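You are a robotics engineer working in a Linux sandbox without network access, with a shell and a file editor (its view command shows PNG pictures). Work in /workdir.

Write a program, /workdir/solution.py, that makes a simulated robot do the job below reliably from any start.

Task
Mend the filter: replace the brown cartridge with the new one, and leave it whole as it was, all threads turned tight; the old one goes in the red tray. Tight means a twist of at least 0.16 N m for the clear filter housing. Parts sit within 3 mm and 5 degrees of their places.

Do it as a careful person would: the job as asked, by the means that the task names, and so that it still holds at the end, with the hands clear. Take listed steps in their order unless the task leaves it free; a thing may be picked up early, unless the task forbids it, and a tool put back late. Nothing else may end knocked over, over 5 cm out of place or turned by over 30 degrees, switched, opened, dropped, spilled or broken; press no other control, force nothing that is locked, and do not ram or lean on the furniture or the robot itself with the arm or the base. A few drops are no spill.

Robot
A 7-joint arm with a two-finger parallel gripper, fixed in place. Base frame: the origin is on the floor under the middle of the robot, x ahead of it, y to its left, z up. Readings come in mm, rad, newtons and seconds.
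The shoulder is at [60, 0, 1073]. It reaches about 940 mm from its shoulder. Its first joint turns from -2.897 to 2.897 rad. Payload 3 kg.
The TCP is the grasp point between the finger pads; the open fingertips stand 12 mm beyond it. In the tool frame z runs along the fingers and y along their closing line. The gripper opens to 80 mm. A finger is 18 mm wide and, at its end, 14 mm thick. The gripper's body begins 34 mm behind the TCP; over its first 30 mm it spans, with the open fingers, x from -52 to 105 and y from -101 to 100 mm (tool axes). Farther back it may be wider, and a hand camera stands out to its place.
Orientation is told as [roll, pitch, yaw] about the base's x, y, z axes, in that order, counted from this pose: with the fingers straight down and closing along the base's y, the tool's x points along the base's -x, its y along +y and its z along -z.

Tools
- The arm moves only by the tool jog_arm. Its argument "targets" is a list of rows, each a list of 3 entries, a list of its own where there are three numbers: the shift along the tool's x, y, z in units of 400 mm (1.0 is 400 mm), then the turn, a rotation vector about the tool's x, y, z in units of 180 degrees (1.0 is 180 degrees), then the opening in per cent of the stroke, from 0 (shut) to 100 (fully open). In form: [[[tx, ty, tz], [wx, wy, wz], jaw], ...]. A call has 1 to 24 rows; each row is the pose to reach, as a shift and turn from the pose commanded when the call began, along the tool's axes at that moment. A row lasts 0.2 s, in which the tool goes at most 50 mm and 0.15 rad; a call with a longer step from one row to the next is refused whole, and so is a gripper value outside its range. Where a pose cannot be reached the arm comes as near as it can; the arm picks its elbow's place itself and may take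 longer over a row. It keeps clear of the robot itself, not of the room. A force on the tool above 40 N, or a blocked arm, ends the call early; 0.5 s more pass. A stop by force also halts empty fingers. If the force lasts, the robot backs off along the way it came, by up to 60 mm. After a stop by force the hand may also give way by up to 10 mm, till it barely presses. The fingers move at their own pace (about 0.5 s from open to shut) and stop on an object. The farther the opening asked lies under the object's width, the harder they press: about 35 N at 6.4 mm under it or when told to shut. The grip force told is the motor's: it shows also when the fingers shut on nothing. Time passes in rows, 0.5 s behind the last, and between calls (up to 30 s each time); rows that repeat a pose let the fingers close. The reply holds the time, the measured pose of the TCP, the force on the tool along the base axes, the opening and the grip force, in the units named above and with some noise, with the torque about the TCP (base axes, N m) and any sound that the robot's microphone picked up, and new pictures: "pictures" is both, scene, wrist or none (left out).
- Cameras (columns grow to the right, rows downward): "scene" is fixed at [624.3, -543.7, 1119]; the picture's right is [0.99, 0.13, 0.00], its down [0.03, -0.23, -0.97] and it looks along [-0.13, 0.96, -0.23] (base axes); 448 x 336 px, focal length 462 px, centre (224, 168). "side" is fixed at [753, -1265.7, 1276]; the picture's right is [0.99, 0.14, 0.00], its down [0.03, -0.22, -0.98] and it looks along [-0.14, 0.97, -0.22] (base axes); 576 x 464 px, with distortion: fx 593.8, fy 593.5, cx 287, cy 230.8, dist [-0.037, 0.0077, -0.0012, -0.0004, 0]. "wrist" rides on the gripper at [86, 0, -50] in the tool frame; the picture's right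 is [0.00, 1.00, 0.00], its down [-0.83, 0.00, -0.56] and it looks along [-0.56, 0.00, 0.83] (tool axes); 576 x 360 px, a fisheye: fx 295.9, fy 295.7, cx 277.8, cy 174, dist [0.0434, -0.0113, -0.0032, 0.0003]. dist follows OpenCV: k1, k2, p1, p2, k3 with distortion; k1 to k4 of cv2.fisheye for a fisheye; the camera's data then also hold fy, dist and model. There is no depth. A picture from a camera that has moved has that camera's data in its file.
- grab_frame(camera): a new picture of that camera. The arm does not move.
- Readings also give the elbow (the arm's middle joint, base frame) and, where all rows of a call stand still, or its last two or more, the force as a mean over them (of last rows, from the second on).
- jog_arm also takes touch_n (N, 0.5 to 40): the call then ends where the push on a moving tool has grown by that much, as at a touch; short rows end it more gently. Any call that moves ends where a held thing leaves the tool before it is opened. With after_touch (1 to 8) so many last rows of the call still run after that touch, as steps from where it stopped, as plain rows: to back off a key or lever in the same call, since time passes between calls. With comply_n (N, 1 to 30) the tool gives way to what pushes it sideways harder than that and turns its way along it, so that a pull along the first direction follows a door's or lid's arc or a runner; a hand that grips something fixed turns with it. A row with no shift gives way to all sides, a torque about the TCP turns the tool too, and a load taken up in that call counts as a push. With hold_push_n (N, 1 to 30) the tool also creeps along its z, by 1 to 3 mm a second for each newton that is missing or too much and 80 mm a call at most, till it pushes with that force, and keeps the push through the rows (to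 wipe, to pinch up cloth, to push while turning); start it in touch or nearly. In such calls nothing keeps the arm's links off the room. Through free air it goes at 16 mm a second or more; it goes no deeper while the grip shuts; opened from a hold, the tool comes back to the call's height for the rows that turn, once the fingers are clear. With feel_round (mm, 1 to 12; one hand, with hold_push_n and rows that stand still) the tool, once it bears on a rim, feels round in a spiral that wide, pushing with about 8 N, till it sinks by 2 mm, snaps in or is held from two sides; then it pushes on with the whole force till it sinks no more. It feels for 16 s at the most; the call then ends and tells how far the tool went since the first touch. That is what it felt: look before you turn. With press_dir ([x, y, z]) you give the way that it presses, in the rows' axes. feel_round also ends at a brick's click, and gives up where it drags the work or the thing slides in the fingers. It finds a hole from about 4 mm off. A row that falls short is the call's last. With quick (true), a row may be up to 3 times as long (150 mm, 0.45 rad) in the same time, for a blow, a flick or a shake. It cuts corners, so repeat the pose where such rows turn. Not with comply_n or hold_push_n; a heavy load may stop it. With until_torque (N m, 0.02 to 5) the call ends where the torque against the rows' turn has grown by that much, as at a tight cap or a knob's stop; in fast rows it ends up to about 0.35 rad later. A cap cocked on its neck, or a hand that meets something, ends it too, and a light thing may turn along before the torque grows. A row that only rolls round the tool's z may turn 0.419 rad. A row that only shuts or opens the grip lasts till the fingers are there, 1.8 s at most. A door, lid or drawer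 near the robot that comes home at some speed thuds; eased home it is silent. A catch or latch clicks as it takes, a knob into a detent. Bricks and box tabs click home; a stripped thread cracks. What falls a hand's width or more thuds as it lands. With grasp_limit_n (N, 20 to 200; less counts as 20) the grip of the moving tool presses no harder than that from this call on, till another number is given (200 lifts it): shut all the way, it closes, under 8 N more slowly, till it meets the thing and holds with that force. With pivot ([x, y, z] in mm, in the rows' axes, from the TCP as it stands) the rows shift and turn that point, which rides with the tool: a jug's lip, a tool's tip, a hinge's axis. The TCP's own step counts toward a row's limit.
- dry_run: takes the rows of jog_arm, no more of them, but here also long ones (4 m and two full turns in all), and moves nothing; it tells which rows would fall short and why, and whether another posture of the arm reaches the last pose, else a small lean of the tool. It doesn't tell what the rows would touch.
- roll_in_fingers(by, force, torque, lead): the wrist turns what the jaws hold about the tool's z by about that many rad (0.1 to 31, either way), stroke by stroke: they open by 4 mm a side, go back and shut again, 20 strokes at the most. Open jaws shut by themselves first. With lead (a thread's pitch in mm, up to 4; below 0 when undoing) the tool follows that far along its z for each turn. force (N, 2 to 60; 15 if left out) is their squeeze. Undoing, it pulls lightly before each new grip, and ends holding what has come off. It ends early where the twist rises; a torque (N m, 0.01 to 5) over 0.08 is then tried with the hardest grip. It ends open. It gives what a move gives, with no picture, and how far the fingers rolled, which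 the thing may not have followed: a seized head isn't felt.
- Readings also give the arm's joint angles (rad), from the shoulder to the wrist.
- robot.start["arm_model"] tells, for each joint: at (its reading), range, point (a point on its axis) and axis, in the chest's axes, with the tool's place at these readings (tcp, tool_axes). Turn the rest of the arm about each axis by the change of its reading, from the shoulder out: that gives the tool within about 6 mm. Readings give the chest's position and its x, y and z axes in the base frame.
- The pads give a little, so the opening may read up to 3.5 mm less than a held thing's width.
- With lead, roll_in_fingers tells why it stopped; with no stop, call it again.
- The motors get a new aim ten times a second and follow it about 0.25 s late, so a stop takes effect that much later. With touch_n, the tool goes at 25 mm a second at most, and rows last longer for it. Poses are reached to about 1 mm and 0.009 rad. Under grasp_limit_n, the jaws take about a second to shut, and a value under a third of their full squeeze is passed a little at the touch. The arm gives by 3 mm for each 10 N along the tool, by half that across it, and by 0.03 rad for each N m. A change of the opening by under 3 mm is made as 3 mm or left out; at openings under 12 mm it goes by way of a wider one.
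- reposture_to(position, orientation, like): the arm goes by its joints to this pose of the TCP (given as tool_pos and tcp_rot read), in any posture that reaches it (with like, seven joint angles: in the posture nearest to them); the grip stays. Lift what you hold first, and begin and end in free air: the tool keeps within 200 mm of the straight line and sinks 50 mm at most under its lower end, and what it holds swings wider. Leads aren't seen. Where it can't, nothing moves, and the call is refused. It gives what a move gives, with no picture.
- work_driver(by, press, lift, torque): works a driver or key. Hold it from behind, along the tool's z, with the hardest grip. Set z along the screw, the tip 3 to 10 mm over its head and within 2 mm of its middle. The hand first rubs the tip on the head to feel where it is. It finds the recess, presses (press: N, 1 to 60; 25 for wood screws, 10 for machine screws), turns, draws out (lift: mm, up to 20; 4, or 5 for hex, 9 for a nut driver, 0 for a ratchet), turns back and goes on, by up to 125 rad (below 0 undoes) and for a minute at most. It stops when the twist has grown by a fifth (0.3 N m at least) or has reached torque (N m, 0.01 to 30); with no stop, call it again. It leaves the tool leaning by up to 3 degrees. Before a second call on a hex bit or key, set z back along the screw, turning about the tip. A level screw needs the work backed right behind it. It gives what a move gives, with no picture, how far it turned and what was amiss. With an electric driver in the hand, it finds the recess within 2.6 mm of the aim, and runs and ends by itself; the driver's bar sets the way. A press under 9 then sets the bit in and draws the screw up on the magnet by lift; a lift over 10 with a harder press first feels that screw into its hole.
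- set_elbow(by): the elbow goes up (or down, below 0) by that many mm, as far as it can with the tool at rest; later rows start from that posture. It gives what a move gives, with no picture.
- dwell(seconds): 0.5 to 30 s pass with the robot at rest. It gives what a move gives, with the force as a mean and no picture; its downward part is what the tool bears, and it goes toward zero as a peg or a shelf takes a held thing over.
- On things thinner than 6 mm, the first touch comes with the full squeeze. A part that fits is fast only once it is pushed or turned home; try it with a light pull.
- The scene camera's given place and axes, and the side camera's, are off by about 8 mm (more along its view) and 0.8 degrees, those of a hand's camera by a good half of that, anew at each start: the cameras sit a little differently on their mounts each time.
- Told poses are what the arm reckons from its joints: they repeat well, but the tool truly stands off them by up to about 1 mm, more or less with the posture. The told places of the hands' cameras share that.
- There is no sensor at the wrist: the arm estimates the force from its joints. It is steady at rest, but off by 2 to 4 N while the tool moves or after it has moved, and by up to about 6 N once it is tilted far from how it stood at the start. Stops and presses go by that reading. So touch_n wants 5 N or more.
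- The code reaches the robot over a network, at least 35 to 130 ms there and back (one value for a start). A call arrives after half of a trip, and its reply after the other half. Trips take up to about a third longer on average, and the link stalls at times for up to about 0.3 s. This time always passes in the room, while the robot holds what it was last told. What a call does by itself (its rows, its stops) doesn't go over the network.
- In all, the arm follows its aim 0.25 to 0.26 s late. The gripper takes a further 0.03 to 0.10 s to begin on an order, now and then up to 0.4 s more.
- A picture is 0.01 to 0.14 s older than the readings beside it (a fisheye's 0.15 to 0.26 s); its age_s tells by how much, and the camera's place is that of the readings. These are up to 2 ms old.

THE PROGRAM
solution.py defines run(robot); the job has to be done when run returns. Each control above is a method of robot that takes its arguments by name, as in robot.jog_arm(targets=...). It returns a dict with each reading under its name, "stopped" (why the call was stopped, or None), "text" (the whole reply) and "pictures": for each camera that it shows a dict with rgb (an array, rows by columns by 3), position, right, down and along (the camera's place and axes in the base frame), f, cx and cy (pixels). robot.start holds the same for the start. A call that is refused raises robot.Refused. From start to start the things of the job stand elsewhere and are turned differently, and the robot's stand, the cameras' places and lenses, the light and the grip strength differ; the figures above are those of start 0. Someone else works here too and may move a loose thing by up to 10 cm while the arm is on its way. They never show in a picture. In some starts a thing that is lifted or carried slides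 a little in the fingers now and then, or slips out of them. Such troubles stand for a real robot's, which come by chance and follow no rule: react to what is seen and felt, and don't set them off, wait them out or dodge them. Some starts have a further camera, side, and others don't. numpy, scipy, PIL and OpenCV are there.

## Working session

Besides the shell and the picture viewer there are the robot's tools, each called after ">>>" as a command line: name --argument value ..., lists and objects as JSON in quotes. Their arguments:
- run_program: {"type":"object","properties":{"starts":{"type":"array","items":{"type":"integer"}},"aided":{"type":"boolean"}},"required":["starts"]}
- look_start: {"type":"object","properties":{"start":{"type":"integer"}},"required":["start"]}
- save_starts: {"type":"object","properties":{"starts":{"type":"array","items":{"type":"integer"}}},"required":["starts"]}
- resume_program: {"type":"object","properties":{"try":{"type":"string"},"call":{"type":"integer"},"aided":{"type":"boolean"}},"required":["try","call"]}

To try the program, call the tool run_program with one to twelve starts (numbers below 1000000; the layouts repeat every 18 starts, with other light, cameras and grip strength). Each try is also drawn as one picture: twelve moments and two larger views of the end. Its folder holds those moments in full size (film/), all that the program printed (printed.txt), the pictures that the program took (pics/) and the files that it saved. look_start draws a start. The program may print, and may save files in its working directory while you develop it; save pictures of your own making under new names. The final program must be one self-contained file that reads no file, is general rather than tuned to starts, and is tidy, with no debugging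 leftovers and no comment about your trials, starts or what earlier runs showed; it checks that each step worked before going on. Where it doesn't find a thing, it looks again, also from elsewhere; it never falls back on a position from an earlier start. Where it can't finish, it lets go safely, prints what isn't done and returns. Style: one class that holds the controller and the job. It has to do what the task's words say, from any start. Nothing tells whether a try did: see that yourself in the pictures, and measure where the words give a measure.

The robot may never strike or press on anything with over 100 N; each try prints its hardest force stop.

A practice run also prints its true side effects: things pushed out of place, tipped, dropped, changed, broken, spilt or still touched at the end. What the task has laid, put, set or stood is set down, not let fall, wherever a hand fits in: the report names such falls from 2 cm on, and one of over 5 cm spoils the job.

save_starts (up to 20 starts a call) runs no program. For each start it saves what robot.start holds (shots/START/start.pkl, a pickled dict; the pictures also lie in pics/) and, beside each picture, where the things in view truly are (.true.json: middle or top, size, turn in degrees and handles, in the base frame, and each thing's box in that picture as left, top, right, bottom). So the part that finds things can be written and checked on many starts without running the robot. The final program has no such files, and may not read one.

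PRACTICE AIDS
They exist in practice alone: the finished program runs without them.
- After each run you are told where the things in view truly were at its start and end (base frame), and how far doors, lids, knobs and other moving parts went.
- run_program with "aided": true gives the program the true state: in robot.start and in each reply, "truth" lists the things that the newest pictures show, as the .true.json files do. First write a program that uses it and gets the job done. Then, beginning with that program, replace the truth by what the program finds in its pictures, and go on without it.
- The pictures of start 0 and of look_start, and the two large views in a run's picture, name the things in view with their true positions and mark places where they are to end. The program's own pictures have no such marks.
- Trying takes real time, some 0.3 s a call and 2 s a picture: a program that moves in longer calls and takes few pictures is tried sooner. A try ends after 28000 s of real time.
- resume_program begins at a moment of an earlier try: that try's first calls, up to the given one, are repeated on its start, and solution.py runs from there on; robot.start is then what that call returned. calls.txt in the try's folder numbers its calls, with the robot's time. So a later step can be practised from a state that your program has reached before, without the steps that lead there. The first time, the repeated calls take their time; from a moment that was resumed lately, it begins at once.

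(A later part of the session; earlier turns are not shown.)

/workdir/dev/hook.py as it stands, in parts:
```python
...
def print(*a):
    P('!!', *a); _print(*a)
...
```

```bash
cd /workdir && awk '{printf "%s:%s%s ", $1, $2, ($4=="jog_arm"?"":"("substr($4,1,4)")")} NR%14==0{print ""}' runs/067_start5010/calls.txt; echo; ls runs/067_start5010/film; cat runs/067_start5010/pics/058_wrist.json; cat dev/resume.py; cat dev/show.py
```

```text
1:5.4 2:6.3 3:6.4(grab) 4:8.9 5:9.7 6:9.8(grab) 7:12.3 8:13.2 9:13.3(grab) 10:21.6 11:22.9 12:23.7 13:23.9(grab) 14:29.0 
15:32.6 16:33.6 17:33.7(grab) 18:38.6 19:39.5 20:39.6(grab) 21:41.6 22:43.2 23:47.0 24:48.1 25:49.5 26:62.2 27:63.0 28:63.2(grab) 
29:72.8 30:73.7 31:73.8(grab) 32:75.4 33:77.3 34:81.3 35:82.2 36:82.3(grab) 37:84.8 38:85.7 39:85.8(grab) 40:88.3 41:89.1 42:89.2(grab) 
43:99.3 44:103.8 45:104.6 46:104.8(grab) 47:113.0 48:113.9 49:114.0(grab) 50:115.2 51:117.8 52:119.3 53:123.1 54:124.5 55:126.4 56:130.4 
57:131.3 58:131.4(grab) 59:133.9 60:134.7 61:134.8(grab) 62:137.4 63:138.3 64:138.4(grab) 65:148.3 66:150.8 67:151.6 68:151.7(grab) 69:160.6 70:161.4 
71:161.6(grab) 72:162.9 73:165.4 74:166.8 75:171.1 76:172.0 77:172.1(grab) 78:173.4 79:175.3 80:177.6 81:179.1 82:180.6 83:181.4 84:181.5(grab) 
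85:187.6 86:192.3 87:193.2 88:193.3(grab) 89:194.6 90:197.2 91:198.7 92:202.6 93:204.0 94:205.7 95:210.5 96:211.4 97:211.5(grab) 98:214.0 
99:214.8 100:214.9(grab) 101:217.4 102:218.3 103:218.4(grab) 104:228.4 105:230.7 106:231.5 107:231.6(grab) 108:237.8 109:241.5 110:242.3 111:242.5(grab) 112:243.8 
113:246.4 114:247.9 115:253.2 116:258.4 117:261.1 118:261.9 119:262.0(grab) 120:263.3 121:265.1 122:267.3 123:269.0 124:270.4 125:271.2 126:271.4(grab) 
127:278.9 128:279.8 129:279.9(grab) 130:281.2 131:283.7 132:284.5 133:284.7(grab) 134:285.8 135:287.3 136:288.7 137:291.5 138:292.6 139:294.0 140:295.7 
141:301.1 142:302.9 143:304.7 144:307.6 145:308.6 146:310.1 147:315.1 148:316.9 149:318.3 150:321.1 151:322.2 152:323.6 153:328.7 154:330.3 
155:331.8 156:334.6 157:335.7 158:337.1 159:342.2 160:343.8 161:345.3 162:348.1 163:349.2 164:350.6 165:354.9 166:356.2 167:357.5 168:362.5 
169:363.4 170:364.2 171:364.3(grab) 172:366.8 173:367.6 174:367.8(grab) 175:370.3 176:371.1 177:371.2(grab) 178:373.4(repo) 179:389.4 180:390.9 181:391.7 182:391.9(grab) 
183:393.2 184:395.9 185:396.7 186:396.9(grab) 187:398.0 188:399.4 189:400.9 190:403.7 191:404.8 192:406.8 193:409.8 194:412.4 195:417.7 196:422.7 
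197:426.2 198:427.0 199:427.2(grab) 200:428.5 201:430.4 202:433.2 203:434.7 204:436.1 205:437.0 206:437.1(grab) 207:441.2 208:442.1 209:442.2(grab) 210:443.5 
211:446.2 212:447.0 213:447.2(grab) 214:448.3 215:449.8 216:454.9 217:457.9 218:458.8 219:458.9(grab) 220:460.3 221:463.5 222:466.1 223:467.6 224:469.0 
225:469.9 226:470.0(grab) 227:475.1 228:475.9 229:476.1(grab) 230:477.4 231:480.0 232:480.9 233:481.0(grab) 234:482.2 235:483.6 236:488.8 237:493.0 238:493.8 
239:494.0(grab) 240:495.4 241:498.2 242:500.7 243:502.1 244:503.5 245:504.4 246:504.5(grab) 247:508.7 248:509.5 249:509.7(grab) 250:511.0 251:513.4 252:514.3 
253:514.5(grab) 254:515.6 255:517.1 256:522.4 257:527.4 258:530.9 259:531.7 260:531.9(grab) 261:533.3 262:538.3 263:541.2 264:543.2 265:544.7 266:546.1 
267:547.0 268:547.1(grab) 269:550.3 270:551.1 271:551.3(grab) 272:552.6 273:555.3 274:556.1 275:556.3(grab) 276:557.4 277:558.9 278:560.3 279:563.2 280:564.3 
281:565.7 282:570.8 283:572.6 284:574.1 285:577.1 286:578.1 287:579.6 288:587.8 289:590.0 290:592.8 291:593.9 292:595.3 293:602.0 294:603.4 
295:606.2 296:607.3 297:608.7 298:614.1 299:615.8 300:618.6 301:619.7 302:621.1 303:624.6 304:625.7 305:626.7 306:627.8 307:628.8 308:629.8 
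309:630.9 310:631.9 311:633.0 312:634.0 313:635.1 314:636.1 315:637.2 316:638.2 317:639.3 318:640.3 319:641.4 320:642.4 321:643.5 322:644.5 
323:645.5 324:646.6 325:647.6 326:649.5 327:650.5 328:651.6 329:652.6 330:653.7 331:655.9 332:657.1 333:658.2 334:659.6 335:662.6 336:663.7 
337:665.4 338:666.6 339:667.7 340:671.1 341:672.0 342:672.1(grab) 343:674.6 344:675.4 345:675.5(grab) 346:678.0 347:678.9 348:679.0(grab) 349:681.0 
00_0s.png
01_29s.png
02_73s.png
03_105s.png
04_134s.png
05_181s.png
06_228s.png
07_294s.png
08_367s.png
09_458s.png
10_571s.png
11_681s.png
{"position": [367.4, 280.6, 892.5], "right": [-0.8054, -0.5926, 0.0018], "down": [-0.2794, 0.3825, 0.8807], "along": [-0.5226, 0.7089, -0.4737], "f": 295.9, "cx": 277.8, "cy": 174.0, "fy": 295.7, "dist": [0.0434, -0.0113, -0.0032, 0.0003], "model": "fisheye", "age_s": 0.163}

# ======== dev: take up the beliefs of an earlier run
class Resumed(Dev):
    def __init__(s, robot):
        super().__init__(robot)
        L = pickle.load(open('/workdir/runs/%s/log.pkl' % RUN, 'rb')); l = ([q for q in L if q['n'] > CALL] or L[-1:])[0]
        s.things = {n: thing(n, *p) for n, p in l['things'].items()}; s.edges = l['edges']; s.cast = l['cast']; s.mount = l['mount']
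        vs = []
        for q in L[:6]:
            v = view_of(q['pictures']['wrist'], s.cast, s.mount); a = q['arm']
            mask_hand(v, np.array(a['tool_pos']), Rotation.from_euler('xyz', a['tcp_rot']).as_matrix() @ np.diag([-1., 1, -1]), a['grip_width']); vs.append(v)
        s.spout = spout_of(vs, s.things['foot']); s.calibrated = s.unsure = True; s.setbacks = 1
        s.engaged = THREAD if HOUSING in s.things and s.seated(HOUSING) else 0.0
Dev = Resumed
from lib import *
run=sys.argv[1]; L=load(run); ims=[]
for k in sys.argv[2:]:
    l=L[int(k)]; v=mkview(l,l['cast'],l['mount'])
    items=[thing(n,*p) for n,p in l['things'].items() if n not in('mat','leaflet') and not(l['held'] and l['held'][0]==n)]
    if l['held']:
        a=l['arm']; R=Rotation.from_euler('xyz',a['tcp_rot']).as_matrix()@DOWN
        items.append(thing(l['held'][0],a['tool_pos']+R@l['held'][1],R@l['held'][2]))
    im=draw(v,items,1.5,mask=False); cv2.putText(im,'p'+k,(5,25),0,0.8,(0,255,255),2); ims.append(im)
while len(ims)%2: ims.append(0*ims[0])
cv2.imwrite('/workdir/dev/m.png',np.vstack([np.hstack(ims[i:i+2]) for i in range(0,len(ims),2)]))
```

```bash
cd /workdir && cat > solution.py <<'EOF'
def run(robot):
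    print(robot.start["text"])
    print(robot.start["stopped"])
EOF
```

```text
(no output)
```

>>> resume_program --try "067_start5010" --call 53 --aided true

```text
start 5010: the program ran to its end; ended at 123 s after 0 calls; force stops 0; side effects: cartridge new is still touched; picture: runs/069_start5010/film.png
truly, at the start (base frame, mm): new cartridge middle [240.0, 521.0, 750.0], turned -45.0 degrees; clear filter housing middle [470.0, 506.0, 830.0], turned -45.0 degrees; brown cartridge middle [470.0, 506.0, 823.0], turned -45.0 degrees; red tray top [615.0, 368.0, 742.0], turned -45.0 degrees; filter foot middle [482.0, 500.0, 771.0], turned -45.0 degrees; blue filter mat middle [474.0, 509.0, 734.0], turned -45.0 degrees; red tray middle [615.0, 368.0, 753.0], turned -45.0 degrees; tap filter leaflet middle [618.0, 715.0, 863.0], turned -57.0 degrees
truly, at the end (base frame, mm): new cartridge middle [278.0, 565.0, 757.0], turned -45.0 degrees; clear filter housing middle [470.0, 506.0, 830.0], turned -45.0 degrees; brown cartridge middle [470.0, 506.0, 823.0], turned -45.0 degrees; red tray top [615.0, 368.0, 742.0], turned -45.0 degrees; filter foot middle [482.0, 500.0, 771.0], turned -45.0 degrees; blue filter mat middle [474.0, 509.0, 734.0], turned -45.0 degrees; tap filter leaflet middle [618.0, 715.0, 863.0], turned -57.0 degrees; red tray middle [615.0, 368.0, 753.0], turned -45.0 degrees
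clock: 123.1
tool_pos: [296.3, 585.5, 789.7]
tcp_rot: [0.002, 0.0, 0.782]
contact_force: [2.6, 1.7, 2.0]
ft_torque: [-0.01, 0.11, 0.01]
grip_width: 6.1
grasp_force: 0.4
joint angles: [1.119, 0.67, 0.07, 1.881, -0.073, 0.592, 0.452]
elbow: [168.8, 236.9, 1269.1]
joints allow a turn about the tool's z of: [2.269, -4.712]
chest position: [0.1, 0.1, 1073.0]
chest axes: [[1.0, 0.0, 0.0], [0.0, 1.0, 0.0], [0.0, 0.0, 1.0]]
stopped in row 16: the held thing left the tool; the commanded pose is now the measured one
stopped in row 16: the held thing left the tool; the commanded pose is now the measured one
```

>>> resume_program --try "067_start5010" --call 92 --aided true

```text
start 5010: the program ran to its end; ended at 202 s after 0 calls; force stops 0; side effects: none; picture: runs/070_start5010/film.png
truly, at the start (base frame, mm): new cartridge middle [240.0, 521.0, 750.0], turned -45.0 degrees; clear filter housing middle [470.0, 506.0, 830.0], turned -45.0 degrees; brown cartridge middle [470.0, 506.0, 823.0], turned -45.0 degrees; red tray top [615.0, 368.0, 742.0], turned -45.0 degrees; filter foot middle [482.0, 500.0, 771.0], turned -45.0 degrees; blue filter mat middle [474.0, 509.0, 734.0], turned -45.0 degrees; red tray middle [615.0, 368.0, 753.0], turned -45.0 degrees; tap filter leaflet middle [618.0, 715.0, 863.0], turned -57.0 degrees
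truly, at the end (base frame, mm): new cartridge middle [327.0, 649.0, 758.0], turned -81.0 degrees; clear filter housing middle [470.0, 506.0, 830.0], turned -45.0 degrees; brown cartridge middle [470.0, 506.0, 823.0], turned -45.0 degrees; red tray top [615.0, 368.0, 742.0], turned -45.0 degrees; filter foot middle [482.0, 500.0, 771.0], turned -45.0 degrees; blue filter mat middle [474.0, 509.0, 734.0], turned -45.0 degrees; tap filter leaflet middle [618.0, 715.0, 863.0], turned -57.0 degrees; red tray middle [615.0, 368.0, 753.0], turned -45.0 degrees
clock: 202.3
tool_pos: [313.7, 649.6, 842.5]
tcp_rot: [-0.053, 0.211, 2.257]
contact_force: [0.0, 0.3, -0.7]
ft_torque: [0.06, -0.01, 0.0]
grip_width: 0.0
grasp_force: 28.1
joint angles: [0.963, 0.81, 0.353, 1.496, -0.553, 1.011, -0.709]
elbow: [196.8, 247.9, 1235.1]
joints allow a turn about the tool's z of: [3.491, -3.142]
chest position: [0.1, 0.1, 1073.0]
chest axes: [[1.0, 0.0, 0.0], [0.0, 1.0, 0.0], [0.0, 0.0, 1.0]]
None
```

>>> resume_program --try "067_start5010" --call 166 --aided true

```text
start 5010: the program ran to its end; ended at 369 s after 0 calls; force stops 0; side effects: none; picture: runs/071_start5010/film.png
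truly, at the start (base frame, mm): new cartridge middle [240.0, 521.0, 750.0], turned -45.0 degrees; clear filter housing middle [470.0, 506.0, 830.0], turned -45.0 degrees; brown cartridge middle [470.0, 506.0, 823.0], turned -45.0 degrees; red tray top [615.0, 368.0, 742.0], turned -45.0 degrees; filter foot middle [482.0, 500.0, 771.0], turned -45.0 degrees; blue filter mat middle [474.0, 509.0, 734.0], turned -45.0 degrees; red tray middle [615.0, 368.0, 753.0], turned -45.0 degrees; tap filter leaflet middle [618.0, 715.0, 863.0], turned -57.0 degrees
truly, at the end (base frame, mm): new cartridge middle [327.0, 649.0, 758.0], turned -81.0 degrees; clear filter housing middle [470.0, 499.0, 831.0], turned 117.0 degrees; brown cartridge middle [470.0, 499.0, 823.0], turned -49.0 degrees; red tray top [616.0, 368.0, 742.0], turned -45.0 degrees; filter foot middle [483.0, 494.0, 771.0], turned -39.0 degrees; blue filter mat middle [474.0, 509.0, 734.0], turned -45.0 degrees; red tray middle [616.0, 368.0, 753.0], turned -45.0 degrees; tap filter leaflet middle [618.0, 715.0, 863.0], turned -57.0 degrees
clock: 368.7
tool_pos: [423.2, 452.2, 952.5]
tcp_rot: [-0.094, -0.087, 2.767]
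contact_force: [0.7, 0.1, 0.4]
mean force: [0.71, 0.08, 0.37]
ft_torque: [0.12, 0.1, -0.03]
grip_width: 80.0
grasp_force: 0.1
joint angles: [0.545, 0.227, 0.335, 2.135, 0.058, 0.731, -1.934]
elbow: [172.0, 98.9, 1362.9]
joints allow a turn about the tool's z of: [4.189, -1.745]
chest position: [0.1, 0.1, 1073.0]
chest axes: [[1.0, 0.0, 0.0], [0.0, 1.0, 0.0], [0.0, 0.0, 1.0]]
None
```

```bash
cd /workdir && cp final_v1.py solution.py && grep -n -B8 -A8 '!! Setback' runs/068_start5010/trace.txt | cut -c1-260; grep -l "force" runs/0[3-6]*/trace.txt | head -40; grep -h -o "stopped in row [0-9]*: .*" runs/0[4-6]*/trace.txt | sed 's/row [0-9]*//; s/[0-9.]\+/N/g' | cut -c1-60 | sort | uniq -c | sort -rn
```

```text
219-  #162 t326.3 n10 {'touch_n': 9} [205.8, 700.5, 856.5] [0.003, -0.003, 1.368] F [0.8, -0.5, 0.5] Tz 0.06 w 79.6 q [ 1.11  0.79  0.32  1.49 -0.29  0.9   0.15] elb [ 161.  263. 1239.]  
220-  #163 t327.1 n1  [205.8, 700.5, 856.6] [0.003, -0.003, 1.368] F [0.8, -0.5, 0.5] Tz 0.06 w 79.6 q [ 1.11  0.79  0.32  1.49 -0.29  0.9   0.15] elb [ 161.  263. 1239.]  
221-  #164 pic 26
222-   note True p26 housing [206.12 700.48 799.97] [0. 0. 1.] 0.89 true [206.0, 700.0, 799.0] tilt 0 yaw -24.0
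223-  #165 t328.4 n2 {'touch_n': 9} [206.2, 700.6, 856.8] [-0.003, 0.0, 1.366] F [0.8, 0.9, 1.0] Tz 0.05 w 79.6 q [ 1.11  0.8   0.32  1.49 -0.29  0.91  0.16] elb [ 161.  263. 1238.]  
224-  #166 t329.9 n3  [206.0, 700.6, 857.0] [-0.002, 0.0, 1.366] F [0.7, 0.4, 0.6] Tz 0.04 w 56.8 q [ 1.11  0.8   0.32  1.49 -0.29  0.91  0.16] elb [ 161.  263. 1238.]  
225-> carry foot cpu 25
226-  #167 t332.6 n22  [252.6, 666.5, 897.2] [-0.001, -0.003, 1.367] F [0.8, 1.6, -0.3] Tz -0.06 w 0.0 q [ 1.01  0.66  0.33  1.61 -0.26  0.91  0.07] elb [ 173.  231. 1274.] stopped in row 10: the held thing left the tool; the command 
227:!! Setback: the housing slipped out of the fingers.
228-> review cpu 25
229-  #168 t334.1 n3  [252.4, 666.6, 897.2] [0.0, -0.002, 1.367] F [0.3, 0.8, -2.0] Tz -0.04 w 23.9 q [ 1.01  0.66  0.34  1.6  -0.26  0.92  0.07] elb [ 173.  231. 1274.]  
230-  #169 t335.3 n3  [252.7, 666.2, 953.9] [0.0, -0.002, 1.367] F [0.4, 1.6, -0.3] Tz 0.01 w 23.9 q [ 1.    0.59  0.36  1.58 -0.23  1.02  0.05] elb [ 165.  217. 1294.]  
231-  #170 t339.8 n19  [462.4, 378.8, 1133.3] [0.0, 0.065, 1.29] F [0.2, 1.4, -1.2] Tz 0.07 w 79.6 q [ 0.52  0.01  0.25  1.88 -0.04  1.31 -0.51] elb [ 122.   59. 1388.]  
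232-  #171 t340.6 n1  [462.3, 378.9, 1133.2] [0.0, 0.065, 1.29] F [0.2, 1.3, -1.1] Tz 0.07 w 79.6 q [ 0.52  0.01  0.25  1.88 -0.04  1.31 -0.51] elb [ 122.   59. 1388.]  
233-  #172 pic 27
234-  #173 t343.2 n9  [375.5, 452.6, 1133.5] [0.0, 0.075, 0.789] F [1.0, 0.1, 0.6] Tz 0.06 w 79.6 q [0.61 0.02 0.35 1.87 0.01 1.33 0.17] elb [ 113.   71. 1387.]  
235-  #174 t344.1 n1  [375.4, 452.5, 1133.6] [0.0, 0.075, 0.789] F [0.9, 0.1, 0.6] Tz 0.06 w 79.6 q [0.61 0.02 0.35 1.87 0.01 1.33 0.17] elb [ 113.   71. 1387.]  
--
257-  #184 t373.1 n1  [194.8, 709.8, 822.0] [0.002, -0.005, 2.546] F [0.5, 1.0, 0.3] Tz 0.1 w 79.6 q [ 0.94  0.96  0.59  1.42 -0.59  0.95 -0.86] elb [ 200.  268. 1198.]  
258-  #185 pic 31
259-   note True p31 housing [165.86 728.51 763.2 ] [-0.83  0.56 -0.04] 0.85 true [164.0, 729.0, 759.0] tilt 90 yaw 57.0
260-  #186 t374.5 n3  [191.7, 710.4, 807.7] [-0.001, 0.002, 2.547] F [0.9, 0.0, 0.5] Tz -0.03 w 79.6 q [ 0.95  0.98  0.58  1.41 -0.61  0.93 -0.85] elb [ 198.  272. 1190.]  
261-  #187 t377.2 n10 {'touch_n': 9} [192.3, 711.1, 767.6] [-0.001, 0.002, 2.547] F [1.6, 0.4, -0.2] Tz 0.05 w 79.6 q [ 0.98  1.06  0.55  1.37 -0.63  0.88 -0.85] elb [ 198.  281. 1166.]  
262-  #188 t378.6 n3  [192.4, 711.0, 767.9] [-0.002, 0.002, 2.55] F [1.4, 0.7, -0.5] Tz 0.03 w 56.4 q [ 0.98  1.06  0.55  1.37 -0.63  0.88 -0.85] elb [ 198.  281. 1166.]  
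263-> carry cpu 35
264-  #189 t380.0 n22  [192.4, 711.2, 800.4] [-0.003, 0.0, 2.55] F [-0.1, 0.6, 0.6] Tz 0.04 w 2.9 q [ 0.96  1.    0.57  1.4  -0.61  0.92 -0.85] elb [ 198.  274. 1186.] stopped in row 4: the held thing left the tool; the commande 
265:!! Setback: the housing slipped out of the fingers.
266-> review cpu 35
267-  #190 t381.4 n3  [192.3, 711.1, 800.8] [-0.003, 0.0, 2.55] F [0.0, 0.0, 0.2] Tz 0.1 w 27.0 q [ 0.96  1.    0.57  1.4  -0.61  0.92 -0.85] elb [ 198.  273. 1186.]  
268-  #191 t383.3 n6  [192.3, 710.6, 953.4] [-0.003, 0.0, 2.55] F [0.1, 0.5, 0.0] Tz 0.13 w 27.0 q [ 0.9   0.77  0.67  1.4  -0.5   1.14 -0.91] elb [ 185.  241. 1254.]  
269-  #192 t388.1 n21  [441.0, 399.8, 1133.9] [0.0, 0.066, 1.285] F [-0.4, 0.6, -0.7] Tz 0.08 w 79.8 q [ 0.35  0.01  0.47  1.88 -0.04  1.31 -0.45] elb [ 120.   62. 1388.]  
270-  #193 t389.0 n1  [441.0, 399.8, 1133.8] [0.0, 0.066, 1.285] F [-0.4, 0.7, -0.7] Tz 0.08 w 79.8 q [ 0.35  0.01  0.47  1.88 -0.04  1.31 -0.45] elb [ 120.   62. 1388.]  
271-  #194 pic 32
272-  #195 t391.6 n9  [353.0, 474.1, 1133.3] [-0.002, 0.068, 0.789] F [0.7, -0.2, 0.2] Tz 0.01 w 79.8 q [ 0.46  0.04  0.56  1.85 -0.01  1.32  0.23] elb [ 114.   76. 1386.]  
273-  #196 t392.5 n1  [353.3, 473.8, 1132.9] [0.0, 0.068, 0.791] F [0.7, -0.1, 0.5] Tz 0.0 w 79.8 q [ 0.46  0.04  0.56  1.85 -0.01  1.32  0.23] elb [ 114.   76. 1386.]  
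runs/030_start140/trace.txt
runs/030_start157/trace.txt
runs/031_start139/trace.txt
runs/031_start153/trace.txt
runs/031_start171/trace.txt
runs/031_start200/trace.txt
runs/031_start201/trace.txt
runs/031_start202/trace.txt
runs/031_start203/trace.txt
runs/031_start204/trace.txt
runs/031_start205/trace.txt
runs/031_start206/trace.txt
runs/031_start207/trace.txt
runs/031_start208/trace.txt
runs/033_start203/trace.txt
runs/034_start201/trace.txt
runs/035_start201/trace.txt
runs/036_start20/trace.txt
runs/036_start23/trace.txt
runs/036_start24/trace.txt
runs/036_start25/trace.txt
runs/036_start28/trace.txt
runs/036_start30/trace.txt
runs/036_start32/trace.txt
runs/036_start33/trace.txt
runs/037_start116/trace.txt
runs/037_start125/trace.txt
runs/037_start139/trace.txt
runs/037_start20/trace.txt
runs/037_start23/trace.txt
runs/037_start25/trace.txt
runs/037_start28/trace.txt
runs/037_start33/trace.txt
runs/038_start210/trace.txt
runs/038_start211/trace.txt
runs/038_start212/trace.txt
runs/038_start213/trace.txt
runs/038_start214/trace.txt
runs/038_start215/trace.txt
runs/038_start216/trace.txt
    955 stopped in : the force on the tool changed by as much a 
    249 stopped in : the force on the tool changed by as much  
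     15 stopped in : the torque grew by the amount asked; the c 
     13 stopped in : the held thing left the tool; the command 
     12 stopped in : the held thing left the tool; the commande 
      5 stopped in : the force on the tool passed its limit at 
      5 stopped in : it sank and bears again, or is held from two si
      4 stopped in : the torque grew by the amount asked; the  
      4 stopped in : the force on the tool passed its limit at N N (
      2 stopped in : the force on the tool passed its limit at  
      1 stopped in : the arm was blocked (forearm on something  
```

```bash
cd /workdir && python3 - <<'EOF'
import cv2, numpy as np, json
ks=['058','062','073','104','109','119','160','202']
ims=[]
for k in ks:
    im=cv2.imread(f'runs/067_start5010/pics/{k}_wrist.png'); cv2.putText(im,k,(5,25),0,0.8,(0,255,255),2); ims.append(im)
cv2.imwrite('dev/m.png',np.vstack([np.hstack(ims[i:i+2]) for i in range(0,len(ims),2)]))
EOF
```

```text
(no output)
```

View /workdir/dev/m.png

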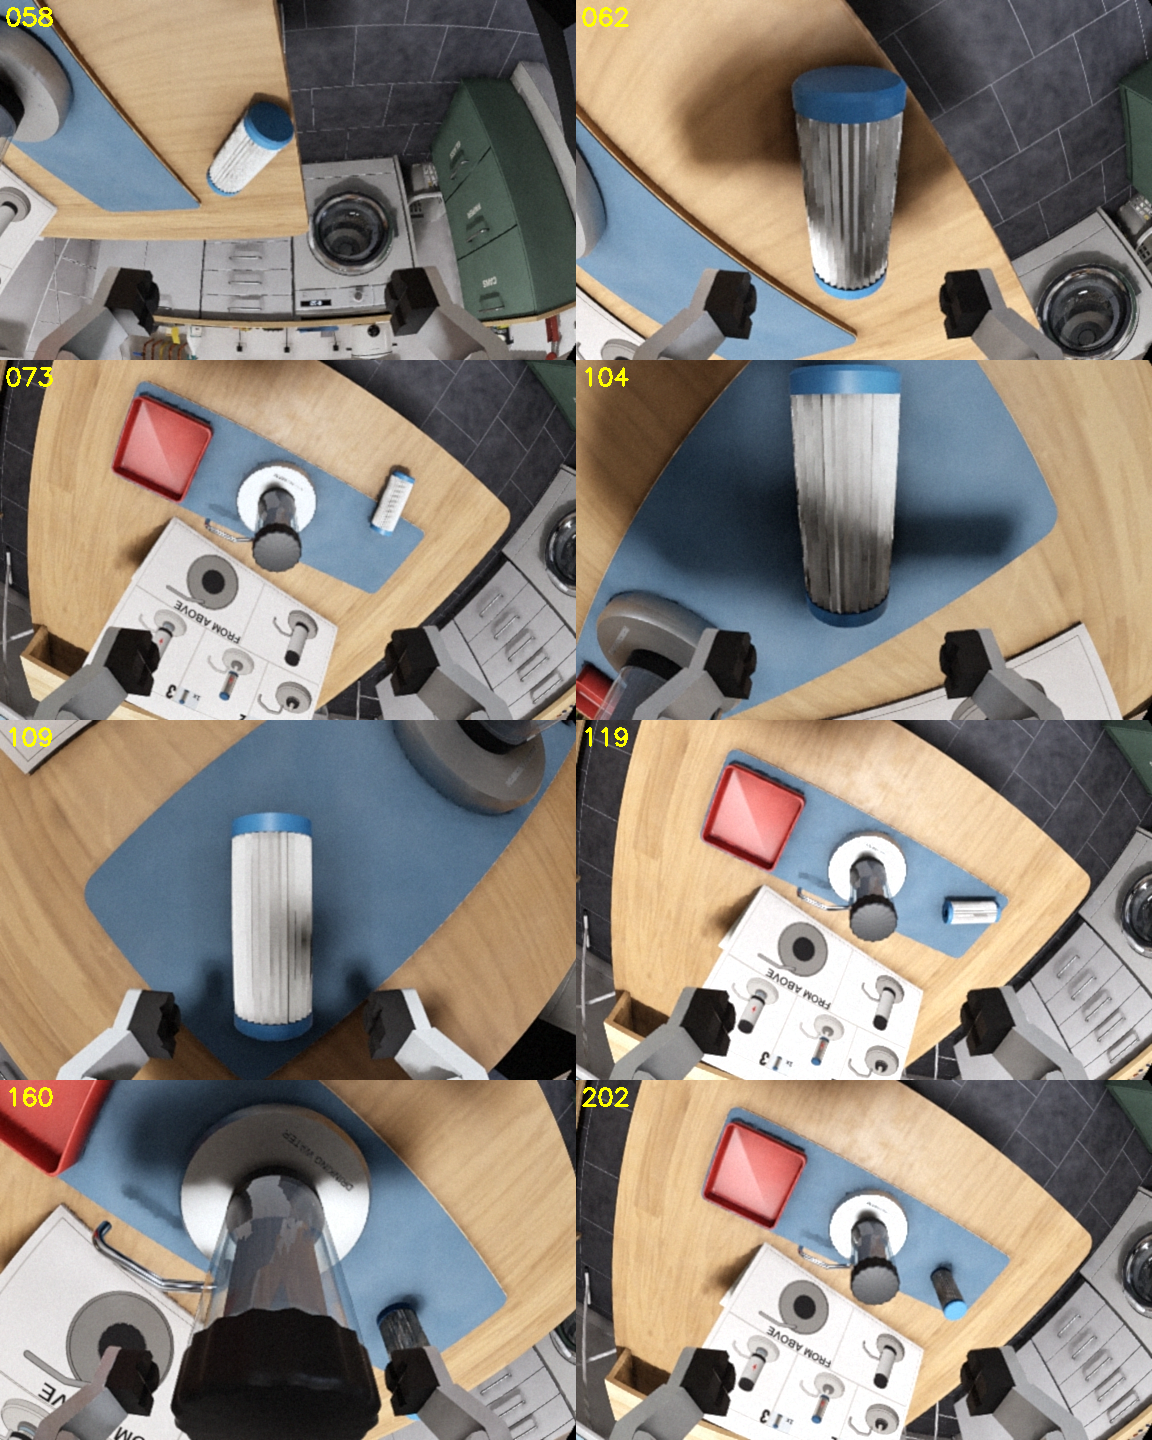

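```bash
cd /workdir && grep -n -B5 -A3 "passed its limit\|was blocked" runs/0[4-6]*/trace.txt | cut -c1-290
```

```text
runs/046_start243/trace.txt-197-  #140 t287.8 n22  [535.6, 646.3, 795.0] [-0.004, -0.448, 0.71] F [0.5, 0.8, 3.0] Tz -0.06 w 0.0 q [ 0.89  1.02  0.04  1.35 -0.38  0.35  0.53] elb [ 253.  246. 1168.]  
runs/046_start243/trace.txt-198-  #141 t290.6 n20 {'touch_n': 6} [536.5, 646.4, 785.0] [-0.004, -0.447, 0.71] F [-0.5, 0.2, 1.9] Tz 0.08 w 0.0 q [ 0.9   1.04  0.04  1.33 -0.38  0.34  0.53] elb [ 254.  248. 1160.] stopped in row 11: the force on the tool changed by as much  
runs/046_start243/trace.txt-199-  #142 t292.6 n7 {'hold_push_n': 7, 'press_dir': [0.43226223951274684, 0.003606982161317912, 0.9017407310148038]} [534.6, 654.5, 784.9] [0.005, -0.454, 0.706] F [0.8, -2.0, 8.2] Tz -0.09 w 0.0 q [ 0.9   1.06  0.04  1.3  -0.37  0.35  0.53] elb [ 253.  251. 11
runs/046_start243/trace.txt-200-  #143 t294.5 n7 {'hold_push_n': 7, 'press_dir': [0.4385638331962463, -0.004493481483549083, 0.8986888075615342]} [531.7, 664.6, 784.9] [0.007, -0.454, 0.705] F [0.9, -0.6, 5.8] Tz -0.04 w 0.0 q [ 0.92  1.09  0.05  1.26 -0.37  0.37  0.53] elb [ 251.  254. 11
runs/046_start243/trace.txt-201-  #144 t296.4 n7 {'hold_push_n': 7, 'press_dir': [0.43856383319624626, -0.006290848913460684, 0.8986780232275422]} [530.2, 672.4, 784.7] [-0.002, -0.452, 0.707] F [1.5, -1.6, 8.3] Tz 0.04 w 0.0 q [ 0.93  1.11  0.04  1.22 -0.36  0.4   0.54] elb [ 249.  258. 1
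runs/046_start243/trace.txt:202:  #145 t298.6 n7 {'hold_push_n': 7, 'press_dir': [0.4367655571845614, 0.0017991495425080106, 0.8995735718206618]} [533.1, 684.7, 789.8] [0.007, -0.469, 0.696] F [0.1, 1.7, 1.3] Tz 0.12 w 0.0 q [ 0.94  1.14  0.04  1.15 -0.36  0.42  0.54] elb [ 248.  261. 1130
runs/046_start243/trace.txt-203-  #146 t301.5 n12  [531.7, 683.8, 792.9] [-0.001, -0.466, 0.701] F [0.2, 1.0, 1.8] Tz -0.12 w 0.0 q [ 0.94  1.13  0.04  1.16 -0.36  0.42  0.55] elb [ 246.  261. 1135.]  
runs/046_start243/trace.txt-204-  #147 t302.7 n3  [531.9, 683.6, 832.9] [-0.001, -0.466, 0.701] F [0.4, 0.2, 1.2] Tz 0.07 w 0.0 q [ 0.94  1.04  0.05  1.22 -0.35  0.46  0.53] elb [ 243.  255. 1162.]  
runs/046_start243/trace.txt-205-> review cpu 32
--
runs/053_start238/trace.txt-204-   note True p28 housing [498.38  43.7  753.63] [-0.72  0.7  -0.01] 0.43 true [305.0, 365.0, 799.0] tilt 0 yaw -26.0
runs/053_start238/trace.txt-205-   ends housing [498.38  43.7  753.63] [-0.72  0.7  -0.01] 0.43 true [305.0, 365.0, 799.0] tilt 0 yaw -26.0
runs/053_start238/trace.txt-206-> bin_old cpu 87
runs/053_start238/trace.txt-207-> approach brown cartridge cpu 87
runs/053_start238/trace.txt-208-  #141 t326.4 n22  [443.2, 330.4, 933.3] [0.002, -0.27, 1.641] F [0.9, -2.7, -0.6] Tz 0.05 w 63.6 q [ 1.18  0.05 -0.49  2.45  0.49  0.54 -1.36] elb [ 130.   67. 1385.]  
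runs/053_start238/trace.txt:209:  #142 t330.2 n17  [462.7, 438.5, 843.1] [-0.002, -0.152, 3.04] F [1.9, -0.1, 2.1] Tz 0.11 w 63.6 q [ 1.1   0.53 -0.31  1.96  0.39  0.8  -2.51] elb [ 186.  192. 1305.] stopped in row 17: the force on the tool passed its limit at 
runs/053_start238/trace.txt:210:!! Setback: stopped in row 17: the force on the tool passed its limit at 53 N (the readings are from after the stop); the commanded pose is now the measured one.
runs/053_start238/trace.txt-211-> review cpu 87
runs/053_start238/trace.txt-212-  #143 t331.6 n3  [462.2, 438.4, 842.9] [0.0, -0.153, 3.04] F [1.4, -0.3, 1.0] Tz 0.13 w 79.8 q [ 1.1   0.53 -0.31  1.96  0.39  0.8  -2.51] elb [ 186.  192. 1305.]  
runs/053_start238/trace.txt-213-  #144 t333.2 n5  [462.2, 438.4, 953.2] [-0.002, -0.152, 3.04] F [-0.2, -1.1, -0.1] Tz -0.03 w 79.8 q [ 1.1   0.34 -0.33  1.93  0.27  1.   -2.41] elb [ 164.  147. 1345.]  
--
runs/058_start250/trace.txt-151-  #111 t230.2 n1  [649.5, 260.7, 883.8] [0.0, 0.004, 0.665] F [0.5, 2.2, -1.0] Tz 0.03 w 63.9 q [ 0.7   0.54 -0.3   1.84  0.22  0.8  -0.38] elb [ 253.  129. 1303.]  
runs/058_start250/trace.txt-152-  #112 pic 16
runs/058_start250/trace.txt-153-   note True p16 brown cartridge [663.59 287.26 793.86] [0. 0. 1.] 0.51 true [641.0, 270.0, 848.0] tilt 0 yaw -49.0
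runs/058_start250/trace.txt-154-> fit_part new cartridge cpu 25
runs/058_start250/trace.txt-155-> approach new cartridge cpu 25
runs/058_start250/trace.txt:156:  #113 t234.4 n17  [365.3, 443.7, 927.9] [0.023, -0.003, 0.962] F [-0.7, -0.8, 3.8] Tz 0.0 w 63.9 q [ 1.05  0.17 -0.09  2.25  0.06  0.71 -0.04] elb [ 134.  114. 1370.] stopped in row 17: the force on the tool passed its limit at 
runs/058_start250/trace.txt:157:!! Setback: stopped in row 17: the force on the tool passed its limit at 48 N (the readings are from after the stop); the commanded pose is now the measured one.
runs/058_start250/trace.txt-158-> review cpu 25
runs/058_start250/trace.txt-159-  #114 t236.0 n3  [365.1, 443.8, 928.2] [0.021, -0.001, 0.962] F [0.9, 0.6, -0.3] Tz -0.03 w 79.9 q [ 1.05  0.17 -0.09  2.25  0.05  0.72 -0.04] elb [ 133.  114. 1370.]  
runs/058_start250/trace.txt-160-  #115 t237.0 n2  [365.3, 442.9, 950.3] [-0.007, -0.005, 0.962] F [1.9, 1.9, -0.6] Tz 0.1 w 79.9 q [ 1.06  0.13 -0.09  2.24  0.01  0.76  0.  ] elb [ 127.  103. 1376.]  
--
runs/058_start250/trace.txt-197-  #143 pic 25
runs/058_start250/trace.txt-198-> locate brown cartridge cpu 31
runs/058_start250/trace.txt-199-   note True p25 brown cartridge [632.46 326.05 793.14] [0. 0. 1.] 0.52 true [523.0, 282.0, 1040.0] tilt 4 yaw -70.0
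runs/058_start250/trace.txt-200-> fit_part new cartridge cpu 33
runs/058_start250/trace.txt-201-> approach new cartridge cpu 33
runs/058_start250/trace.txt:202:  #144 t284.2 n18  [371.1, 447.5, 908.8] [0.014, -0.004, 0.96] F [5.3, 3.1, -0.6] Tz 0.25 w 63.9 q [ 0.96  0.21 -0.    2.25  0.02  0.67 -0.02] elb [ 145.  122. 1364.] stopped in row 18: the force on the tool passed its limit at 
runs/058_start250/trace.txt:203:!! Setback: stopped in row 18: the force on the tool passed its limit at 142 N (the readings are from after the stop); the commanded pose is now the measured one.
runs/058_start250/trace.txt-204-> review cpu 33
runs/058_start250/trace.txt-205-  #145 t285.6 n3  [369.8, 444.9, 908.8] [0.012, -0.009, 0.96] F [0.0, 1.5, 1.4] Tz 0.03 w 79.9 q [ 0.96  0.22 -0.    2.25  0.02  0.67 -0.02] elb [ 145.  122. 1364.]  
runs/058_start250/trace.txt-206-  #146 t286.9 n3  [370.0, 444.5, 952.3] [0.0, -0.009, 0.96] F [0.8, 0.7, -1.4] Tz 0.2 w 79.9 q [ 0.96  0.13 -0.    2.23  0.    0.77  0.  ] elb [ 131.  102. 1375.]  
--
runs/058_start260/trace.txt-436-   note True p47 brown cartridge [758.09 370.58 794.03] [0. 0. 1.] 0.77 true [758.0, 371.0, 793.0] tilt 0 yaw -44.0
runs/058_start260/trace.txt-437-> fit_part new cartridge cpu 73
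runs/058_start260/trace.txt-438-> stand_up new cartridge cpu 73
runs/058_start260/trace.txt-439-> shove new cartridge cpu 78
runs/058_start260/trace.txt-440-  #306 t620.3 n21  [533.9, 631.4, 802.8] [0.002, -0.147, 0.925] F [-0.6, 0.7, 0.1] Tz 0.01 w 0.0 q [ 0.77  1.07  0.23  1.16 -0.27  0.8   0.13] elb [ 273.  234. 1155.]  
runs/058_start260/trace.txt:441:  #307 t623.3 n20 {'touch_n': 6} [534.5, 631.5, 791.4] [0.002, -0.147, 0.925] F [-0.5, 0.2, 1.9] Tz -0.04 w 0.0 q [ 0.78  1.09  0.23  1.14 -0.27  0.79  0.12] elb [ 273.  236. 1147.] stopped in row 13: the force on the tool passed its limit at 
runs/058_start260/trace.txt-442-  #308 t625.3 n7 {'hold_push_n': 7, 'press_dir': [0.14647115121816714, -0.0019784285654359662, 0.9892129637652533]} [531.9, 625.9, 791.3] [0.002, -0.154, 0.925] F [1.2, 2.8, 6.6] Tz -0.13 w 0.0 q [ 0.77  1.06  0.23  1.2  -0.28  0.75  0.13] elb [ 274.  232. 1
runs/058_start260/trace.txt-443-  #309 t627.2 n7 {'hold_push_n': 7, 'press_dir': [0.15339201073499453, -0.001976329516130519, 0.9881634405119017]} [527.3, 618.5, 792.5] [0.002, -0.154, 0.925] F [3.4, 3.2, 7.7] Tz 0.01 w 0.0 q [ 0.76  1.03  0.23  1.26 -0.28  0.73  0.14] elb [ 274.  228. 116
runs/058_start260/trace.txt-444-  #310 t629.2 n7 {'hold_push_n': 7, 'press_dir': [0.15339201073499453, -0.001976329516130519, 0.9881634405119017]} [522.1, 609.5, 791.9] [0.002, -0.15, 0.925] F [0.9, 2.4, 6.5] Tz 0.06 w 0.2 q [ 0.75  0.99  0.23  1.33 -0.28  0.7   0.14] elb [ 273.  224. 1178
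--
runs/058_start260/trace.txt-601-  #412 t830.1 n20 {'touch_n': 6} [583.9, 620.0, 792.3] [0.0, 0.449, -2.916] F [-0.1, 0.5, 1.5] Tz -0.24 w 0.0 q [ 0.72  1.11  0.26  1.16 -0.83  0.65 -1.95] elb [ 285.  227. 1141.] stopped in row 11: the force on the tool changed by as much  
runs/058_start260/trace.txt-602-  #413 t832.0 n7 {'hold_push_n': 7, 'press_dir': [-0.43406486967620306, -0.0, 0.9008816175907802]} [579.5, 614.4, 791.9] [-0.004, 0.454, -2.916] F [2.4, 2.6, 6.6] Tz -0.06 w 0.0 q [ 0.72  1.08  0.25  1.22 -0.85  0.62 -1.92] elb [ 285.  224. 1151.]  
runs/058_start260/trace.txt-603-  #414 t834.0 n7 {'hold_push_n': 7, 'press_dir': [-0.43856383319624626, 0.0035947905790284854, 0.8986928516979024]} [574.9, 607.0, 792.1] [-0.005, 0.454, -2.918] F [1.7, 3.4, 8.7] Tz -0.12 w 0.0 q [ 0.72  1.05  0.24  1.28 -0.86  0.6  -1.9 ] elb [ 284.  221. 
runs/058_start260/trace.txt-604-  #415 t835.9 n7 {'hold_push_n': 7, 'press_dir': [-0.4385638331962463, 0.004493481483549104, 0.8986888075615341]} [570.7, 599.1, 792.5] [0.0, 0.452, -2.916] F [1.9, 3.8, 6.0] Tz -0.15 w 0.0 q [ 0.71  1.02  0.23  1.33 -0.88  0.58 -1.88] elb [ 284.  217. 1170.
runs/058_start260/trace.txt-605-  #416 t837.9 n7 {'hold_push_n': 7, 'press_dir': [-0.43676555718456145, -0.0, 0.899575370970804]} [566.0, 591.6, 792.2] [-0.002, 0.452, -2.916] F [2.1, 4.6, 6.0] Tz -0.21 w 0.0 q [ 0.7   0.99  0.23  1.38 -0.89  0.56 -1.85] elb [ 283.  214. 1178.]  
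runs/058_start260/trace.txt:606:  #417 t838.6 n12  [565.9, 591.2, 792.3] [0.0, 0.45, -2.916] F [-0.3, 1.4, 0.2] Tz -0.13 w 0.0 q [ 0.7   0.99  0.23  1.38 -0.89  0.56 -1.85] elb [ 283.  214. 1179.] stopped in row 1: the force on the tool passed its limit at  
runs/058_start260/trace.txt:607:!! Setback: stopped in row 1: the force on the tool passed its limit at 40 N (the readings are from after the stop); the commanded pose is now the measured one.
runs/058_start260/trace.txt-608-> review cpu 107
runs/058_start260/trace.txt-609-  #418 t840.0 n3  [565.9, 591.3, 792.4] [0.0, 0.45, -2.916] F [-0.1, 1.6, -0.2] Tz -0.12 w 24.0 q [ 0.7   0.99  0.23  1.38 -0.89  0.56 -1.85] elb [ 283.  214. 1179.]  
runs/058_start260/trace.txt-610-  #419 t841.8 n6  [564.8, 591.1, 954.0] [0.0, 0.45, -2.916] F [0.6, 0.9, -0.8] Tz -0.13 w 24.0 q [ 0.63  0.72  0.35  1.46 -0.75  0.75 -2.01] elb [ 258.  179. 1261.]  
--
runs/058_start260/trace.txt-1367-> fit_part new cartridge cpu 248
runs/058_start260/trace.txt-1368-> stand_up new cartridge cpu 248
runs/058_start260/trace.txt-1369-> shove new cartridge cpu 253
runs/058_start260/trace.txt-1370-  #928 t1945.3 n22  [467.4, 599.6, 934.3] [0.0, -0.12, 1.969] F [0.3, 0.1, -0.3] Tz 0.07 w 0.0 q [ 0.6   0.7   0.46  1.49 -0.23  0.94 -0.89] elb [ 255.  177. 1266.]  
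runs/058_start260/trace.txt-1371-  #929 t1947.4 n8  [471.6, 607.5, 802.1] [0.0, -0.148, 2.206] F [-0.7, 0.3, -0.3] Tz 0.12 w 0.0 q [ 0.61  0.96  0.45  1.41 -0.3   0.8  -1.13] elb [ 288.  202. 1192.]  
runs/058_start260/trace.txt:1372:  #930 t1950.0 n20 {'touch_n': 6} [472.0, 607.5, 791.1] [0.0, -0.148, 2.206] F [-0.6, 0.5, -0.8] Tz 0.18 w 0.0 q [ 0.61  0.99  0.44  1.4  -0.31  0.79 -1.13] elb [ 289.  204. 1185.] stopped in row 11: the force on the tool passed its limit at 
runs/058_start260/trace.txt-1373-  #931 t1952.0 n7 {'hold_push_n': 7, 'press_dir': [0.147460292759923, -6.938893903907228e-18, 0.9890679764602421]} [476.7, 614.5, 790.7] [-0.002, -0.148, 2.206] F [-3.5, -3.7, 6.3] Tz 0.27 w 0.0 q [ 0.63  1.01  0.43  1.35 -0.31  0.81 -1.13] elb [ 289.  209.
runs/058_start260/trace.txt-1374-  #932 t1954.0 n7 {'hold_push_n': 7, 'press_dir': [0.14746029275992295, 0.0019781346341634504, 0.9890659983249486]} [484.1, 621.1, 790.8] [-0.002, -0.148, 2.206] F [-3.9, -3.2, 12.1] Tz 0.21 w 0.0 q [ 0.64  1.04  0.43  1.29 -0.31  0.84 -1.14] elb [ 289.  21
runs/058_start260/trace.txt-1375-  #933 t1955.9 n7 {'hold_push_n': 7, 'press_dir': [0.14746029275992295, 0.0019781346341634504, 0.9890659983249486]} [489.4, 627.3, 790.8] [-0.002, -0.148, 2.206] F [-2.5, -1.7, 6.4] Tz 0.18 w 0.0 q [ 0.65  1.07  0.43  1.23 -0.3   0.87 -1.15] elb [ 288.  218
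--
runs/058_start260/trace.txt-1542-> stand_up new cartridge cpu 284
runs/058_start260/trace.txt-1543-> shove new cartridge cpu 289
runs/058_start260/trace.txt-1544-  #1048 t2209.1 n22  [479.4, 587.8, 934.5] [0.0, 0.108, 2.049] F [0.0, 0.8, -0.7] Tz 0.12 w 0.0 q [ 0.82  0.72  0.21  1.36 -0.26  1.14 -0.95] elb [ 231.  209. 1257.]  
runs/058_start260/trace.txt-1545-  #1049 t2213.1 n17  [510.5, 625.0, 803.6] [0.0, 0.15, -2.836] F [0.6, 0.4, -0.5] Tz 0.06 w 0.0 q [ 0.7   1.03  0.37  1.25 -0.55  0.84 -2.21] elb [ 278.  224. 1168.]  
runs/058_start260/trace.txt-1546-  #1050 t2216.2 n20 {'touch_n': 6} [510.5, 625.4, 790.9] [0.0, 0.15, -2.836] F [0.2, 0.4, -1.6] Tz 0.17 w 0.0 q [ 0.71  1.06  0.36  1.23 -0.55  0.83 -2.2 ] elb [ 279.  226. 1160.] stopped in row 13: the force on the tool changed by as much  
runs/058_start260/trace.txt:1547:  #1051 t2217.7 n7 {'hold_push_n': 7, 'press_dir': [-0.14943813247359922, 3.469446951953614e-18, 0.9887710779360424]} [512.5, 629.2, 791.0] [0.0, 0.147, -2.836] F [0.0, 0.6, 1.4] Tz 0.07 w 0.0 q [ 0.72  1.08  0.36  1.2  -0.55  0.84 -2.21] elb [ 278.  229. 1
runs/058_start260/trace.txt-1548-  #1052 t2219.6 n7 {'hold_push_n': 7, 'press_dir': [-0.14647115121816714, 3.469446951953614e-18, 0.9892149421944784]} [518.3, 635.8, 790.8] [0.0, 0.147, -2.835] F [-2.6, -2.7, 7.2] Tz 0.13 w 0.0 q [ 0.73  1.11  0.37  1.13 -0.54  0.87 -2.23] elb [ 278.  233.
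runs/058_start260/trace.txt-1549-  #1053 t2221.6 n7 {'hold_push_n': 7, 'press_dir': [-0.14647115121816717, 3.469446951953614e-18, 0.9892149421944784]} [524.4, 643.0, 790.9] [0.0, 0.147, -2.836] F [-1.6, -3.0, 5.6] Tz 0.12 w 0.0 q [ 0.74  1.16  0.37  1.05 -0.53  0.91 -2.25] elb [ 276.  238.
runs/058_start260/trace.txt-1550-  #1054 t2223.6 n7 {'hold_push_n': 7, 'press_dir': [-0.14647115121816714, 3.469446951953614e-18, 0.9892149421944784]} [529.4, 649.9, 791.0] [0.0, 0.147, -2.835] F [-1.3, -2.0, 5.4] Tz 0.13 w 0.0 q [ 0.76  1.2   0.37  0.96 -0.53  0.94 -2.27] elb [ 274.  243.
```

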